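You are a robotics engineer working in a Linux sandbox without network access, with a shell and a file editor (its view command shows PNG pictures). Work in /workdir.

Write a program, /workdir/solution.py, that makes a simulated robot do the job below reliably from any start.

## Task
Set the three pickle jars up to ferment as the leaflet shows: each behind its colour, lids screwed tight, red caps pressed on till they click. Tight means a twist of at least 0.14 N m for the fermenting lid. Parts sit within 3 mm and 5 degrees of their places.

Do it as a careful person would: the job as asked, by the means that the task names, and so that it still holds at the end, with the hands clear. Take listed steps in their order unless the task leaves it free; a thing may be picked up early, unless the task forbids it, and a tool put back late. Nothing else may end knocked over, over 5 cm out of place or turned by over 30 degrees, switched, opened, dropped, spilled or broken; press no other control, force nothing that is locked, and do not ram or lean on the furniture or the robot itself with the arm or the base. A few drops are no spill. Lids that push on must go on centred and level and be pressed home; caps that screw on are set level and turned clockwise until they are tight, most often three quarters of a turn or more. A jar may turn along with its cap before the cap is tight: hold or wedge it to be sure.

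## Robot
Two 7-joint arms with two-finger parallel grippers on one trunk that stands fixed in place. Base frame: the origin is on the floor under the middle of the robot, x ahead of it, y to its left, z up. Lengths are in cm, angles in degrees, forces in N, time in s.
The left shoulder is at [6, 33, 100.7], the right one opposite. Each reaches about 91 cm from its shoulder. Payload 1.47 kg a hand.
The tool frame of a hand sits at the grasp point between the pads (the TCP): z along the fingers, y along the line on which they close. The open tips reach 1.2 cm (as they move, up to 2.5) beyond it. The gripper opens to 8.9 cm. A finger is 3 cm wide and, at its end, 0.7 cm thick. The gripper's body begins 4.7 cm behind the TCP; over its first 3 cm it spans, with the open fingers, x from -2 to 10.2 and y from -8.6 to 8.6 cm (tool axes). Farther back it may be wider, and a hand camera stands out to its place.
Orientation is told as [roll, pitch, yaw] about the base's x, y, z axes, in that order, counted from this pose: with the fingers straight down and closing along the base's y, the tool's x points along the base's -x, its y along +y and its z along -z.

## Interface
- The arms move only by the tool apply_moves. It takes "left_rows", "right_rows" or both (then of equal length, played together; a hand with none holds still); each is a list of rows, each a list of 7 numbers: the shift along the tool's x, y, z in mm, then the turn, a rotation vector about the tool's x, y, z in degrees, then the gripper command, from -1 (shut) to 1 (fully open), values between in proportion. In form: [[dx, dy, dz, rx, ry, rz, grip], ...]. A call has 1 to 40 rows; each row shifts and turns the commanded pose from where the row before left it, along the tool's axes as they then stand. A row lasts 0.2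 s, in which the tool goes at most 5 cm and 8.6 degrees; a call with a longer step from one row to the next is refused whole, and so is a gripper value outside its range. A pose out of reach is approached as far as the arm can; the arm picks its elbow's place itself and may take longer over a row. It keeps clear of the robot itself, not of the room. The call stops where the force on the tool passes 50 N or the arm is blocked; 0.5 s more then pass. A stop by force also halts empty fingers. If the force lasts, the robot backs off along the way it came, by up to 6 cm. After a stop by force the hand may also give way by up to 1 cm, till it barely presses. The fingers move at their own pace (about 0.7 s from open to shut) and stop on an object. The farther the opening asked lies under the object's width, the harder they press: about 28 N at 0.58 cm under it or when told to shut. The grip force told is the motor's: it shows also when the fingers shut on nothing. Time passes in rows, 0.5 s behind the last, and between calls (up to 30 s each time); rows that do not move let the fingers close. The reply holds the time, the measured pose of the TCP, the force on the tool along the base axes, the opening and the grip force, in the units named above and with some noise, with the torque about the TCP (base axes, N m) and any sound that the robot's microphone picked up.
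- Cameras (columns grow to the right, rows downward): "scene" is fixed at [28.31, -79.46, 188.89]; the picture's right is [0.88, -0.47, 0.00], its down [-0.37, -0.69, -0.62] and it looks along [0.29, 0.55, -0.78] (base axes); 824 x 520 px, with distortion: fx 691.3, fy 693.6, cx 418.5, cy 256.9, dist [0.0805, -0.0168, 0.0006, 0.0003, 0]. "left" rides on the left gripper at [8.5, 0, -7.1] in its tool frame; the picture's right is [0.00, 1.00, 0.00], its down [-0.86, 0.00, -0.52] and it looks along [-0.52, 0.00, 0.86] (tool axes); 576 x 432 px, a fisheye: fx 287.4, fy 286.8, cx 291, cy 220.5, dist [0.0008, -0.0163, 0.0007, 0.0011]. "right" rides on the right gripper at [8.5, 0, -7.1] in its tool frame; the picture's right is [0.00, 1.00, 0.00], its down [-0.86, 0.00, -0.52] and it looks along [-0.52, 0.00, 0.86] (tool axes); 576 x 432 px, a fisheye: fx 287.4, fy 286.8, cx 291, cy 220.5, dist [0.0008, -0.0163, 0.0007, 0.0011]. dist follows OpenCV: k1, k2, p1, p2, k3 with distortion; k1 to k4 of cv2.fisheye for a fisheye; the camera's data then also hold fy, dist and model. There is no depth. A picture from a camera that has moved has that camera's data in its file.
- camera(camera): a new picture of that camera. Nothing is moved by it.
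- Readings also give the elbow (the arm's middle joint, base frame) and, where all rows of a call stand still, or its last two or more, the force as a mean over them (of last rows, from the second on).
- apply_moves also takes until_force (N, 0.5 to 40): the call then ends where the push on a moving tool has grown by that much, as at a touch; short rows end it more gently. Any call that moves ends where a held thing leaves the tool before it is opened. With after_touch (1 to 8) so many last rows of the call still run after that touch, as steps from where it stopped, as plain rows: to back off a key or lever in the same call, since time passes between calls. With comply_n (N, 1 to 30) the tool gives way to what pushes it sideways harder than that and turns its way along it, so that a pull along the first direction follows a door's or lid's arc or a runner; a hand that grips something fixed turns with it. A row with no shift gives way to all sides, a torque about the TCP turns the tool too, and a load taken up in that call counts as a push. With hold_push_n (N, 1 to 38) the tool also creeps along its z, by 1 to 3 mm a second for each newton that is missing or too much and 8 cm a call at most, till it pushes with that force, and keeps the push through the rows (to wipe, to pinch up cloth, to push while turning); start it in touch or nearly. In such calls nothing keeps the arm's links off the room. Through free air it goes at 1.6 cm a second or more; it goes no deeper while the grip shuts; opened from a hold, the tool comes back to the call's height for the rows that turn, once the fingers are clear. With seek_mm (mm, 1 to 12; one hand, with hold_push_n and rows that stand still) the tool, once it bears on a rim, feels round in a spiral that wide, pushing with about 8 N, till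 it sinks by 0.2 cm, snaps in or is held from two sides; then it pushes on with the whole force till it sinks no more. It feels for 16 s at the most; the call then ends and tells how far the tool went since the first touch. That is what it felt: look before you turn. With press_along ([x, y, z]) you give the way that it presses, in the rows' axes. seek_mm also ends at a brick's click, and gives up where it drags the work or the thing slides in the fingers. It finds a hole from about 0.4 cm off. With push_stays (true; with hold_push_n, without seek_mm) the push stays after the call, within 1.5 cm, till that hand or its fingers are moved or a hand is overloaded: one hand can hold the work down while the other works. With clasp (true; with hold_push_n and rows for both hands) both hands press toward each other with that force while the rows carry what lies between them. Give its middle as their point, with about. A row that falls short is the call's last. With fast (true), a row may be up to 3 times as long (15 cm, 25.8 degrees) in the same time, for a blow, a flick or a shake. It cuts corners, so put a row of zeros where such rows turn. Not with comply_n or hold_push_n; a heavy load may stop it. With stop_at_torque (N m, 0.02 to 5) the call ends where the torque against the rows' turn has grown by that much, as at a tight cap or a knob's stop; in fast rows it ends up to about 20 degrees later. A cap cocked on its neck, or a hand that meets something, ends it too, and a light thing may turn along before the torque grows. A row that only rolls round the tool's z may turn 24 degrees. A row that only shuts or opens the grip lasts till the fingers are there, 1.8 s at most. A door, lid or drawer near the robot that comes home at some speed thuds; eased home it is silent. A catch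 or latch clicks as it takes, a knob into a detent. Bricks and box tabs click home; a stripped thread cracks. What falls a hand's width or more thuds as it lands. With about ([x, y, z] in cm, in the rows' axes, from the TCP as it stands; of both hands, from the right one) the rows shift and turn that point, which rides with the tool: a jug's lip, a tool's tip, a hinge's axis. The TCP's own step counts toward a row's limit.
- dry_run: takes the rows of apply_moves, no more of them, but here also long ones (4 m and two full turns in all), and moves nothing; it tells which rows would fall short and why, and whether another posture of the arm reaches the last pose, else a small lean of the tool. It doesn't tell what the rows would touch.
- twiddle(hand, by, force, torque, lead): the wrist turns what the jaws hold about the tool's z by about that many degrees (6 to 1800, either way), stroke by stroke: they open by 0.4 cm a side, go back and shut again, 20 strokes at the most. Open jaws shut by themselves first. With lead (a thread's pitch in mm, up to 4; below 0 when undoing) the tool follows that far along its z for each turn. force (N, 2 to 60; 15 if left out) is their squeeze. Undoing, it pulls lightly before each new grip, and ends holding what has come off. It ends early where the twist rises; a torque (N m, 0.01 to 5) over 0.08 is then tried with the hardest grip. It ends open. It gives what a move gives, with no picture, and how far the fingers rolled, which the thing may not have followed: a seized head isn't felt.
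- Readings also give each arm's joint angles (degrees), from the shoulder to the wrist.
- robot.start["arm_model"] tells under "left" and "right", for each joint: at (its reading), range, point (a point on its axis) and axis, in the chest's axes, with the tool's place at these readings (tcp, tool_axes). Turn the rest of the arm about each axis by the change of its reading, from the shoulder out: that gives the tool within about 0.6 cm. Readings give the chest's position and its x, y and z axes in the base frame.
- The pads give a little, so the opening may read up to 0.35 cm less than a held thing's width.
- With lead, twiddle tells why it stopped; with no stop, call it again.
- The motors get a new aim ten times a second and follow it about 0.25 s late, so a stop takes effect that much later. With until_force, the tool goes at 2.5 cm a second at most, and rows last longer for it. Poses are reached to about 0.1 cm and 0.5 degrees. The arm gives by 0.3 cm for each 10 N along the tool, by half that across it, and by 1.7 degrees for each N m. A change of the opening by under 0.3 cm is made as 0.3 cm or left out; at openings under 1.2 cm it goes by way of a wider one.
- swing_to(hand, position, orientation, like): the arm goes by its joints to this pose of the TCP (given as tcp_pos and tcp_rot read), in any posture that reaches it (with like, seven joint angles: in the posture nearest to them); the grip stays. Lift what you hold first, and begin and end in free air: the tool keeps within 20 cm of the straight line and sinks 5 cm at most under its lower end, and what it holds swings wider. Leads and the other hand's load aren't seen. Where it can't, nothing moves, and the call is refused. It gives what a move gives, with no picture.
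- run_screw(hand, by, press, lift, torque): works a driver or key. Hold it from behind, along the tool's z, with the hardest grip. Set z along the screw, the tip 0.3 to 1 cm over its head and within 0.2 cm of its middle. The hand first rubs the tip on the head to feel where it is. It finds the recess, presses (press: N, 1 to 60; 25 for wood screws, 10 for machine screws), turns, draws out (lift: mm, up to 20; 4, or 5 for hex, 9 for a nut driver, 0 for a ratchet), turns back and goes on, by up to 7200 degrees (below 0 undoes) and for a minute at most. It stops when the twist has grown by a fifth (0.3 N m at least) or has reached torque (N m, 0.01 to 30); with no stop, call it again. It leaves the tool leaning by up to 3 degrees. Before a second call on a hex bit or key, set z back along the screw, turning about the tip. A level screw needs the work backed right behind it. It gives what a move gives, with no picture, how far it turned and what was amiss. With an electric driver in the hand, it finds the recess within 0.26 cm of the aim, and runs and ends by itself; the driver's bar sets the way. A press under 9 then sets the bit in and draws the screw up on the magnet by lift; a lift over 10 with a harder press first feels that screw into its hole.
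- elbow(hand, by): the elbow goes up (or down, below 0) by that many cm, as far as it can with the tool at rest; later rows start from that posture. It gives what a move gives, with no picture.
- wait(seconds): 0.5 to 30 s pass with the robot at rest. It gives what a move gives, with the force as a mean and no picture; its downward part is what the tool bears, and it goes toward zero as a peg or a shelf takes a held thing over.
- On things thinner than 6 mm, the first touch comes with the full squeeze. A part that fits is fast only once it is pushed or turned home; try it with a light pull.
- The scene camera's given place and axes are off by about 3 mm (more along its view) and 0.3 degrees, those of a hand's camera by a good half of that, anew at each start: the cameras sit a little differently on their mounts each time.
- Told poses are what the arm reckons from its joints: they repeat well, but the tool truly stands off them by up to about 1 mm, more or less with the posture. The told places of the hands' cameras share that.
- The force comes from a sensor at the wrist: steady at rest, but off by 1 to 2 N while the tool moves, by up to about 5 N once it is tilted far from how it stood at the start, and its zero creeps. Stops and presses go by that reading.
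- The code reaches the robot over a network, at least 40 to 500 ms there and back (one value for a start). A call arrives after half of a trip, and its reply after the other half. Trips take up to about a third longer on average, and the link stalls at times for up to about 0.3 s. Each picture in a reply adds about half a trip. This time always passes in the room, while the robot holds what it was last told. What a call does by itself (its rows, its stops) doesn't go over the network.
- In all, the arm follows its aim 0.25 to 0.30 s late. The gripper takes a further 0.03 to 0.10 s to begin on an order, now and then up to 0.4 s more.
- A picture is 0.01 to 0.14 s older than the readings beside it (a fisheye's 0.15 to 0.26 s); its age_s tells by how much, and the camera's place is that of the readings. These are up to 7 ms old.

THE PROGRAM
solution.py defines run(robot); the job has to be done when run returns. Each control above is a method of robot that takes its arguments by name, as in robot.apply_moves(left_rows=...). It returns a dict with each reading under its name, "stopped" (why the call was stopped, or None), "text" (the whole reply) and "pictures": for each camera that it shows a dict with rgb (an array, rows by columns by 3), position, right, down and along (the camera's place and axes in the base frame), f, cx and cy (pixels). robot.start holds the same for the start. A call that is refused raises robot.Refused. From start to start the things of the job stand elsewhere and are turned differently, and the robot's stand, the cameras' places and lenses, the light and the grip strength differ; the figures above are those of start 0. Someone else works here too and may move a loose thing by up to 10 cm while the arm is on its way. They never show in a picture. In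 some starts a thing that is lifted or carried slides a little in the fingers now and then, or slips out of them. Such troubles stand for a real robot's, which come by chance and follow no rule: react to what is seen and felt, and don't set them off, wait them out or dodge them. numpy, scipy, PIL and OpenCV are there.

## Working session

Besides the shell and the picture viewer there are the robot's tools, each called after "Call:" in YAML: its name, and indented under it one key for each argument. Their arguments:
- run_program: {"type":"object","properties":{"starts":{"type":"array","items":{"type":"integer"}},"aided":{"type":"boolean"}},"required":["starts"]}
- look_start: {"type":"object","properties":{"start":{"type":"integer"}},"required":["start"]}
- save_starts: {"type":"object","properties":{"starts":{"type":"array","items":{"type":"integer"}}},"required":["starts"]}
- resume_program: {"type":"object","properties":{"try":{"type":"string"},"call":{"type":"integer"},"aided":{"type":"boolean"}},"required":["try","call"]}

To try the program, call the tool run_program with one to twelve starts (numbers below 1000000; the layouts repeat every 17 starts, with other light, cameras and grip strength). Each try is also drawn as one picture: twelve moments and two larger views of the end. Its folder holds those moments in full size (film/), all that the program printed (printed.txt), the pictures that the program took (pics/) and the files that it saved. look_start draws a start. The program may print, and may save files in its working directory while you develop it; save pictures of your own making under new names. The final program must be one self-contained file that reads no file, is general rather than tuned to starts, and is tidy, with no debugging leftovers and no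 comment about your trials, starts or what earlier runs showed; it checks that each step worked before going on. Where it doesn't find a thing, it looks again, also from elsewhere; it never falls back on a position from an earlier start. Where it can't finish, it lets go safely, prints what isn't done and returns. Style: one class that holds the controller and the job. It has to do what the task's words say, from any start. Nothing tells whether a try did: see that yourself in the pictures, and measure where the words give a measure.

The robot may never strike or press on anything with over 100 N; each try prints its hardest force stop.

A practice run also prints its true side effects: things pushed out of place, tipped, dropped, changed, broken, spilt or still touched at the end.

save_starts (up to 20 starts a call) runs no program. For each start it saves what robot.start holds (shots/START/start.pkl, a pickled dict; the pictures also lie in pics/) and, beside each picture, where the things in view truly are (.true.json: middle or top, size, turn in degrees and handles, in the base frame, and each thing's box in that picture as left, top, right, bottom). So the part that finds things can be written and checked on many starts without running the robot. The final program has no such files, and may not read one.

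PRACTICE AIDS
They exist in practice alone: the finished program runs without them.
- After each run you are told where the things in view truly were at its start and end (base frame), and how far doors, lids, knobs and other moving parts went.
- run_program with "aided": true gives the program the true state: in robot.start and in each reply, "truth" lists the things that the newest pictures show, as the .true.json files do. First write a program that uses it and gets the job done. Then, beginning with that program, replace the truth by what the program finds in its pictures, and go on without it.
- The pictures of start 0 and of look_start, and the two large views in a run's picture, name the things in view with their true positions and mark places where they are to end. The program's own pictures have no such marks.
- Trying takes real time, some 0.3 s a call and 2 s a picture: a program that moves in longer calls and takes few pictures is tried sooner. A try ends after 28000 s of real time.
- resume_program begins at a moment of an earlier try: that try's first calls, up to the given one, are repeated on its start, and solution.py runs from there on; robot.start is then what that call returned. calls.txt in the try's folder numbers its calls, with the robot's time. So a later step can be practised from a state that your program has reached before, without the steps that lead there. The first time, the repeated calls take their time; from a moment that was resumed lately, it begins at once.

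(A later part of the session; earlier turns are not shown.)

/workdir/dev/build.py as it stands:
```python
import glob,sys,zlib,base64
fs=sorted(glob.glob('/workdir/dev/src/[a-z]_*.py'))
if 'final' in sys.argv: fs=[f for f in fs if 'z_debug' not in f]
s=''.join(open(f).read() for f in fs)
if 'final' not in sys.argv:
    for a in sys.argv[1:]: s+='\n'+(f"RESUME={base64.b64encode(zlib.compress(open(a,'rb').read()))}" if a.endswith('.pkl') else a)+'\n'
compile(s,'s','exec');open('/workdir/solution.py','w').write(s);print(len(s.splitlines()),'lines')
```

```bash
cd /workdir && ls && wc -l solution.py && cp solution.py /tmp/sol_before.py && python3 dev/build.py final && diff /tmp/sol_before.py solution.py && echo same && python3 -m pyflakes solution.py 2>&1 | head; python3 -c "import ast;ast.parse(open('solution.py').read())"
```

```text
dev
pics
runs
shots
solution.py
start0
1818 solution.py
1818 lines
same
python3.13: No module named pyflakes
```

```bash
cd /workdir && sed -n 1,420p solution.py
```

```text
"""Sets three pickle jars up to ferment: jars into the stand, then lids, airlocks, floats and caps.

Lengths are in cm, angles in degrees, forces in N. A pose is a position p with a matrix R whose
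columns are the frame's axes. A part's frame sits in the middle of its foot with z along its axis.
"""
from functools import lru_cache
from itertools import permutations, product
from types import SimpleNamespace as Record

import cv2
import numpy as np
from scipy.spatial.transform import Rotation

X, Y, Z = np.eye(3)
TOOL_DOWN = np.diag([-1.0, 1.0, -1.0])
OPEN = 8.89
CAMERA = np.array([8.5, 0.0, -7.1])

# Half width and height of each kind of part.
RADIUS = {"jar": 2.9, "lid": 2.9, "airlock": 1.7, "float": 1.1, "cap": 2.0}
HEIGHT = {"jar": 10.0, "lid": 2.7, "airlock": 9.4, "float": 3.6, "cap": 1.5, "stand": 3.4, "rack": 2.0,
          "mat": 1.0, "leaflet": 0.0}
ROUND = ("lid", "airlock", "float", "cap")
COLOURS = ("purple", "orange", "green")
POCKET_PITCH, POCKET_BACK = 8.2, 1.22


# ---------------------------------------------------------------- geometry

def unit(v):
    return v / (np.linalg.norm(v, axis=-1, keepdims=True) + 1e-12)


def turn(vector):
    """The matrix of a rotation vector given in degrees."""
    return cv2.Rodrigues(np.radians(np.asarray(vector, float)))[0]


def turn_vector(R):
    return Rotation.from_matrix(R).as_rotvec(degrees=True)


def heading(v):
    return np.degrees(np.arctan2(v[1], v[0]))


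def wrap(angle, period=360.0):
    return (angle + period / 2) % period - period / 2


def angle_between(a, b):
    return np.degrees(np.arccos(np.clip(unit(a) @ unit(b), -1, 1)))


def aim(azimuth, tilt):
    """Tool axes with the fingers tilted from straight down toward an azimuth, the camera on top."""
    return turn(azimuth * Z) @ turn(-tilt * Y) @ np.diag([1.0, -1.0, -1.0])


def middle(part):
    return part.p + part.R[:, 2] * HEIGHT[part.kind] / 2


def changed(record, **fields):
    return Record(**{**vars(record), **fields})


def moved(part, p, R):
    return changed(part, p=p, R=R)


def is_lying(part):
    return abs(part.R[2, 2]) < 0.5


def finger_reach(width):
    """How far the finger tips stand beyond the TCP at an opening."""
    return np.sqrt(5.5 ** 2 - (3.546 - (OPEN - width) / 2) ** 2) - 3.004


def box_points(xs, ys, zs, step=np.inf):
    """Points on the faces of a box, at most one step apart."""
    axes = [np.linspace(a, b, 2 + int(abs(b - a) / step)) for a, b in (xs, ys, zs)]
    grid = np.stack(np.meshgrid(*axes, indexing="ij"), -1)
    inner = np.zeros(grid.shape[:3], bool)
    inner[1:-1, 1:-1, 1:-1] = True
    return grid[~inner]


def finger_pieces(width, step=np.inf):
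    """Convex pieces of both fingers as points in the tool frame."""
    h, t = width / 2, finger_reach(width)
    knuckle = np.array([0, 5.05 + 0.41 * width, -3.55 - 0.25 * width - 0.0115 * width ** 2])
    pivot, bend = np.array([0, h + 1.05, t - 4.5]), np.array([0, h + 2.3, t - 5.9])
    joint = box_points((-1.35, 1.35), (-0.55, 0.55), (-0.55, 0.55), step)
    pieces = [box_points((-1.5, 1.5), (h, h + 0.7), (t - 3.8, t - 0.25), step),
              box_points((-1.25, 1.25), (h, h + 0.7), (t - 0.25, t), step),
              box_points((-0.8, 0.8), (h + 0.2, h + 1.25), (t - 4.5, t - 0.85), step),
              np.vstack([joint + p for p in np.linspace(pivot, bend, 3)]),
              np.vstack([joint * [0.5, 1, 1] + p for p in np.linspace(bend, knuckle - 0.55 * Y, 3)])]
    return pieces + [piece * [1, -1, 1] for piece in pieces]


# ---------------------------------------------------------------- pictures

# Each filter is a mix of R, G and B that is bright on one kind of surface and dark on the table.
FILTERS = {"green": (-0.5, 1.0, -0.6), "purple": (0.5, -1.0, 0.6), "orange": (0.6, -0.75, -0.1),
           "red": (0.6, -0.7, -0.3), "light": (0.2, 0.2, 0.0), "warm": (0.4, 0.0, -0.4)}
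# Filters for colourless things mix a pixel's least and greatest channel with a level.
GREYNESS = {"pale": (0.6, -0.25, 0.0), "glassy": (0.9, -0.56, 120.0), "murky": (-1.0, 0.55, 160.0)}
WOOD = np.array([1.25, 1.0, 0.62])
# Pixels by which the bright side of an edge spreads.
BLOOM = 0.4


def project(view, points):
    q = (points - view.pos) @ view.axes.T
    r = np.hypot(q[..., 0], q[..., 1]) + 1e-9
    t = np.arctan2(r, q[..., 2])
    scale = t * np.polyval([*view.dist[::-1], 1.0], t * t) / r
    return q[..., :2] * scale[..., None] * view.focal + view.centre


def sample(image, pixels):
    grid = pixels.astype(np.float32)
    if grid.ndim == 2:
        return sample(image, grid[None])[0]
    return cv2.remap(image, grid, None, cv2.INTER_LINEAR, borderMode=cv2.BORDER_CONSTANT)


def make_view(picture, p, R, width, mount, gain):
    """A hand camera's picture with its corrected place and with masks of what the hand hides."""
    axes = np.array([picture[name] for name in ("right", "down", "along")], float)
    view = Record(rgb=picture["rgb"].astype(np.float32) * np.float32(gain), filtered={},
                  pos=picture["position"] + mount[:3] @ axes, axes=turn(mount[3:]).T @ axes,
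                  focal=np.array([picture["f"], picture["fy"]]), dist=np.array(picture["dist"]),
                  centre=np.array([picture["cx"], picture["cy"]]), p=p, R=R, width=width)
    rows, columns = np.indices(view.rgb.shape[:2])
    body = project(view, p + R @ [3.1, 0.0, -4.6])[1] - 12
    view.open = np.float32((np.hypot(columns - view.centre[0], rows - view.centre[1]) < 1.03 * view.focal[0])
                           & (rows > 2) & (rows < body) & (columns > 2) & (columns < columns.max() - 2))
    view.clear = view.open * gaps(view, [p + piece @ R.T for piece in finger_pieces(width)])
    return view


def gaps(view, pieces):
    """A mask of the pixels that some convex pieces leave free."""
    mask = np.ones_like(view.open)
    for points in pieces:
        hull = cv2.convexHull(np.round(project(view, points)).astype(np.int32))
        cv2.polylines(cv2.fillConvexPoly(mask, hull, 0), [hull], True, 0, 7)
    return mask


def without(view, parts):
    """A view in which some parts are masked out."""
    mask = gaps(view, [piece for part in parts for piece in solids(part)])
    return changed(view, open=view.open * mask, clear=view.clear * mask)


def visible(view, points):
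    """Which points are in the picture and not hidden; the fingers hide nothing that is between them."""
    pixels, between = project(view, points), np.abs((points - view.p) @ view.R[:, 1]) < view.width / 2 - 0.1
    return np.where(between, sample(view.open, pixels), sample(view.clear, pixels)) > 0.99


def filtered(view, name):
    if name not in view.filtered:
        if name in GREYNESS:
            channels, (least, most, level) = cv2.split(view.rgb), GREYNESS[name]
            image = least * np.min(channels, 0) + most * np.max(channels, 0) + level
        elif name == "dark line":
            grey = cv2.GaussianBlur(view.rgb.mean(2), (0, 0), 0.5) + 20
            image = 200 * (0.96 - grey / cv2.morphologyEx(grey, cv2.MORPH_CLOSE, np.ones((5, 5))))
        else:
            image = view.rgb @ np.float32(FILTERS[name])
        view.filtered[name] = np.maximum(cv2.GaussianBlur(image, (0, 0), 0.8), 0)
    return view.filtered[name]


def white_balance(views):
    """Gains that give the table's wood, the commonest warm bright colour, its usual hue."""
    pixels = np.vstack([view.rgb[::4, ::4][view.clear[::4, ::4] > 0] for view in views]) + 1
    warmth = (pixels[:, 0] - pixels[:, 2]) * (pixels.max(1) < 250)
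    pixels = pixels[warmth > np.percentile(warmth, 60)]
    return WOOD / np.median(pixels / pixels[:, 1:2], axis=0)


def edge_normals(view, points, along, outward):
    pixels = project(view, points)
    normals = unit((project(view, points + 0.02 * along) - pixels)[:, ::-1] * [1, -1])
    side = np.sum((project(view, points + 0.02 * outward) - pixels) * normals, 1)
    return pixels, normals * np.where(side < 0, -1, 1)[:, None]


def find_edges(image, pixels, normals, reach):
    """Along each normal, the offset at which the image falls off, and how clean that edge is (0 to 1)."""
    offsets = np.arange(-reach - 1.5, reach + 1.6, 0.5)
    line = pixels[:, None] + normals[:, None] * offsets[:, None]
    aside = normals[:, None, ::-1] * [1, -1]
    left, right = sample(image, line - aside), sample(image, line + aside)
    profile = (left + right + sample(image, line)) / 3
    fall, cross = (profile[:, :-4] - profile[:, 4:]) / 2, (left - right)[:, 2:-2] / 2
    offsets = offsets[2:-2]
    peak = (fall[:, 1:-1] >= fall[:, :-2]) & (fall[:, 1:-1] > fall[:, 2:])
    merit = np.sqrt(np.maximum(fall - np.abs(cross), 0)) * np.exp(-0.5 * (offsets / reach) ** 2)
    rows, best = np.arange(len(pixels)), 1 + np.argmax(merit[:, 1:-1] * peak, 1)
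    a, b, c = (fall[rows, best + i] for i in (-1, 0, 1))
    quality = np.clip((b - 0.3) / (np.hypot(b, 2 * cross[rows, best]) + 1.0), 0, 1) * peak[rows, best - 1]
    return offsets[best] + np.clip(0.25 * (c - a) / (2 * b - a - c + 1e-6), -0.5, 0.5), quality


def pixel_gradient(view, points, normals):
    """How many pixels along its normal each point moves for a cm along each base axis."""
    steps = project(view, points[:, None] + 0.01 * np.eye(3)) - project(view, points)[:, None]
    return np.einsum("nij,nj->ni", steps, normals) / 0.01


def line_edge(a, b, outward, count):
    a, b = np.asarray(a, float), np.asarray(b, float)
    share = (np.arange(count)[:, None] + 0.5) / count
    return np.stack(np.broadcast_arrays(a + share * (b - a), unit(b - a), np.asarray(outward, float)), 1)


def mount_error(views):
    """Shift and turn of a hand camera off its told place, from the outline of the open fingers."""
    view, h = views[0], OPEN / 2 + 0.04
    image = -cv2.GaussianBlur(np.mean([v.rgb.mean(2) for v in views], 0), (0, 0), 0.7)
    edges = np.vstack([line_edge((1.0, h, 1.12), (-1.0, h, 1.12), -Y, 14),
                       line_edge((-1.46, h, 0.6), (-1.46, h, -2.0), -Y, 18),
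                       line_edge((1.5, h + 0.72, 0.7), (1.5, h + 0.72, -0.5), Y, 14),
                       line_edge((1.45, h + 0.3, 1.12), (1.45, h + 0.6, 1.12), X + Z, 8)])
    edges = np.vstack([edges, edges * [1, -1, 1]]) @ view.R.T
    points, error = view.p + edges[:, 0], np.zeros(7)
    prior = np.diag(np.array([0.2, 0.2, 0.3, 0.1, 0.1, 0.15, 1.0]) ** -2.0)
    for reach in (12, 8, 4, 3, 2, 2):
        trial = changed(view, pos=view.pos + error[:3] @ view.axes, axes=turn(error[3:6]).T @ view.axes)
        pixels, normals = edge_normals(trial, points, edges[:, 1], edges[:, 2])
        offset, quality = find_edges(image, pixels, normals, reach)
        slope = -pixel_gradient(trial, points, normals)
        J = np.c_[slope @ view.axes.T, np.radians(np.cross(points - trial.pos, slope)) @ view.axes.T,
                  np.ones(len(points))]
        offset -= error[6]
        weighted = J.T * quality / (1 + (3 * offset / reach) ** 2)
        error += np.linalg.solve(weighted @ J + prior, weighted @ offset - prior @ error)
    return error[:6]


# ---------------------------------------------------------------- outlines and pose fitting

def circle(radius, z, count=40):
    """Edge samples, each a point, a direction along the edge and a direction out of the shape."""
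    a = np.linspace(0, 2 * np.pi, count, endpoint=False)
    outward = np.stack([np.cos(a), np.sin(a), 0 * a], 1)
    return np.stack([radius * outward + z * Z, np.cross(Z, outward), outward], 1)


def rectangle(centre, half_x, half_y, corner=0.2, step=0.5):
    sides = []
    for out, along, depth, half in ((X, Y, half_x, half_y - corner), (Y, X, half_y, half_x - corner)):
        for sign in (1, -1):
            mid = np.array(centre) + sign * depth * out
            sides.append(line_edge(mid - half * along, mid + half * along, sign * out, int(2 * half / step) + 1))
    return np.vstack(sides)


def inverted(edges):
    return edges * [[1], [1], [-1]]


def facing(edges, eye):
    return np.sum((eye - edges[:, 0]) * edges[:, 2], 1) > 0


def thin_line(edges, eye):
    """Both flanks of a line that is about a pixel wide."""
    across = 0.0028 * np.cross(edges[:, 1], eye - edges[:, 0])
    return np.vstack([np.stack([edges[:, 0] + s * across, edges[:, 1], s * unit(across)], 1) for s in (1, -1)])


def cylinder_sides(eye, r0, z0, r1, z1, count):
    distance = np.hypot(*eye[:2])
    radius = r0 + (r1 - r0) * (eye[2] - z0) / (z1 - z0)
    if distance < 1.05 * abs(radius) + 0.12 * abs(eye[2] - z0):
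        return np.zeros((0, 3, 3))
    outs = [turn((heading(eye) + s * np.degrees(np.arccos(radius / distance))) * Z)[:, 0] for s in (1, -1)]
    return np.vstack([line_edge(r0 * out + z0 * Z, r1 * out + z1 * Z, out, count) for out in outs])


def cylinder(eye, radius, z0, z1, count=40):
    """The silhouette of a solid cylinder."""
    edges = [cylinder_sides(eye, radius, z0, radius, z1, int(count * (z1 - z0) / (8 * radius)) + 1)]
    for z, seen in ((z0, eye[2] < z0), (z1, eye[2] > z1)):
        rim = circle(radius, z, count)
        rim = rim[facing(rim, eye) != seen]
        rim[:, 2, 2] = 1 if z == z1 else -1
        edges.append(rim)
    return np.vstack(edges)


def airlock_outline(eye):
    """The clear cup's rim, floor, sides and stem, and its fill mark; a close look into it shows more of the floor."""
    rim, floor, mark = circle(1.69, 9.38, 48), circle(1.68, 3.93, 32), circle(1.71, 6.51, 72)
    distance = np.hypot(*eye[:2])
    if distance < 5 and 15 < eye[2] < 22:
        inside, eye = circle(1.6, 4.0, 80), 4 * unit(eye * [1, 1, 0]) + eye * Z
        edges = [inside[facing(inside, -0.6 * eye)]]
    else:
        edges = [cylinder_sides(eye, 1.67, 3.9, 1.68, 9.3, 20)]
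    if eye[2] - 9.4 > 0.6 * distance:
        edges += [rim, inverted(circle(1.51, 9.4, 24)), floor[facing(floor, 0.5 * eye)]]
    else:
        edges += [rim[facing(rim, eye) != (eye[2] > 9.4)] + [0 * Z, 0 * Z, Z],
                  cylinder_sides(eye, 0.6, 3.15, 1.6, 3.75, 4)]
    if eye[2] < 1.6 * distance:
        edges.append(cylinder_sides(eye, 0.45, 0.1, 0.45, 1.6, 8))
    return {"glassy": np.vstack(edges), "dark line": thin_line(mark[facing(mark, 0.7 * eye)], eye)}


def outline(part, eye):
    """The edges of a part that show from an eye point in its frame, by the filter that finds them."""
    if part.kind == "cap":
        return {"red": cylinder(eye, 1.94, -0.05, 1.39, 56)}
    if part.kind == "float" and hasattr(part, "capped"):
        return {"murky": cylinder_sides(eye, 1.05, 1.0, 1.05, 2.6, 20)}
    if part.kind == "float":
        return {"green": circle(1.05, 3.55) if hasattr(part, "stacked") else cylinder(eye, 1.03, -0.08, 3.5)}
    if part.kind == "lid":
        rim = circle(2.84, 1.57, 64)
        return {"pale": np.vstack([rim[~facing(rim, eye)], inverted(cylinder(eye, 1.1, 1.66, 2.58, 28))])}
    if part.kind == "airlock":
        lid = circle(2.84, 0.67, 96 if hasattr(part, "with_lid") else 0)
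        return {**airlock_outline(eye), "pale": lid[~facing(lid, eye)]}
    if part.kind == "jar":
        corners = circle(1.07, 7.1, 20)
        corners = corners[np.abs(corners[:, 0, :2]).min(1) > 0.1]
        corners[:, 0, :2] += 1.55 * np.sign(corners[:, 0, :2])
        top = np.vstack([rectangle(7.1 * Z, 2.62, 2.62, 1.07, 0.3), corners])
        edges = [top[~facing(top, eye)]]
        for corner in box_points((-1.57, 1.57), (-1.57, 1.57), (0, 0))[::2]:
            sides = cylinder_sides(eye - corner, 1.07, 1.0, 1.07, 7.0, 10) + [corner, 0 * Z, 0 * Z]
            edges.append(sides[np.all(sides[:, 2, :2] * corner[:2] > 0, 1)])
        return {part.colour: np.vstack(edges)}
    if part.kind == "stand":
        places = POCKET_PITCH * np.arange(-1, 2)
        edges = {colour: rectangle((x, -3.68, 3.43), 3.24, 1.14) for colour, x in zip(COLOURS, places)}
        pockets = [rectangle((x, POCKET_BACK, 3.4), 3.03, 3.03) for x in places]
        return {**edges, "light": inverted(np.vstack(pockets))}
    if part.kind == "leaflet":
        sides = [line_edge((s * 21, 0, 0), (s * 21, 1.5, 2.6), s * X, 6) for s in (1, -1)]
        return {"pale": np.vstack([line_edge(-21 * X, 21 * X, -Y, 60), *sides])}
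    if part.kind == "mat":
        top, foot = (rectangle(z * Z, 13.0, 12.0, step=1.0) for z in (1, 0))
        return {"warm": inverted(np.vstack([top[~facing(top, eye)], foot[facing(foot, eye)]]))}
    holes = [inverted(circle(0.5, 2.1, 10)) + [x * X, 0 * Z, 0 * Z] for x in (-7.5, 0, 7.5)]
    return {"light": np.vstack([rectangle(2.1 * Z, 11.0, 1.85, step=0.8), *holes])}


def match_edges(part, view, reach):
    """For each visible outline point: where it is, its normal, the edge's offset and its quality."""
    found = []
    for name, edges in outline(part, (view.pos - part.p) @ part.R).items():
        edges = edges @ part.R.T
        edges = edges[visible(view, part.p + edges[:, 0])] if len(edges) else edges
        if len(edges):
            points = part.p + edges[:, 0]
            pixels, normals = edge_normals(view, points, edges[:, 1], edges[:, 2])
            pixels += BLOOM * normals
            found.append((points, normals, *find_edges(filtered(view, name), pixels, normals, reach)))
    return [np.concatenate(column) for column in zip(*found)]


def is_shown(part, views):
    """Whether enough of a part's outline is in sight to measure it."""
    return sum(len(found[0]) for found in (match_edges(part, view, 2) for view in views) if found) > 8


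def near_views(part, views, most=4):
    """The nearest views that show the part."""
    near = [view for view in views if visible(view, part.p + HEIGHT[part.kind] * part.R[:, 2:].T)[0]]
    return sorted(near, key=lambda view: np.linalg.norm(view.pos - part.p))[:most]


def fit_pose(part, views, shift, twist, axes=np.eye(3), reaches=(6, 4, 3, 2, 2)):
    """Moves a part's outline onto the edges; shift and twist tell its doubt along the given axes."""
    doubt = np.r_[shift, twist, 0.7] + 1e-4
    prior, change, start = np.diag(doubt ** -2.0), np.zeros(7), part
    for reach in reaches:
        A, b = prior.copy(), -prior @ change
        for view in views:
            found = match_edges(part, view, reach)
            if found:
                points, normals, offset, quality = found
                slope = pixel_gradient(view, points, normals)
                J = np.c_[slope @ axes, np.radians(np.cross(points - middle(part), slope)) @ axes,
                          np.ones(len(points))]
                offset = offset - change[6]
                weighted = J.T * quality ** 2 / (1 + (2.5 * offset / reach) ** 2)
                A, b = A + weighted @ J, b + weighted @ offset
        change += np.linalg.solve(A, b)
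        R = turn(axes @ change[3:6]) @ start.R
        part = moved(start, middle(start) + axes @ change[:3] - R[:, 2] * HEIGHT[part.kind] / 2, R)
    part.score = agreement(part, views)
    return part


def agreement(part, views):
    """The share of a part's visible outline that lies on clean edges."""
    found = [match_edges(part, view, 2) for view in views]
    marks = [quality * np.exp(-(offset / 2) ** 2) for _, _, offset, quality in filter(None, found)]
    return sum(m.sum() for m in marks) / (sum(map(len, marks)) + 4)


# ---------------------------------------------------------------- searching the table

CELL = 0.2
CORNER = np.array([44.0, -54.0])
GRID = (300, 610)
```

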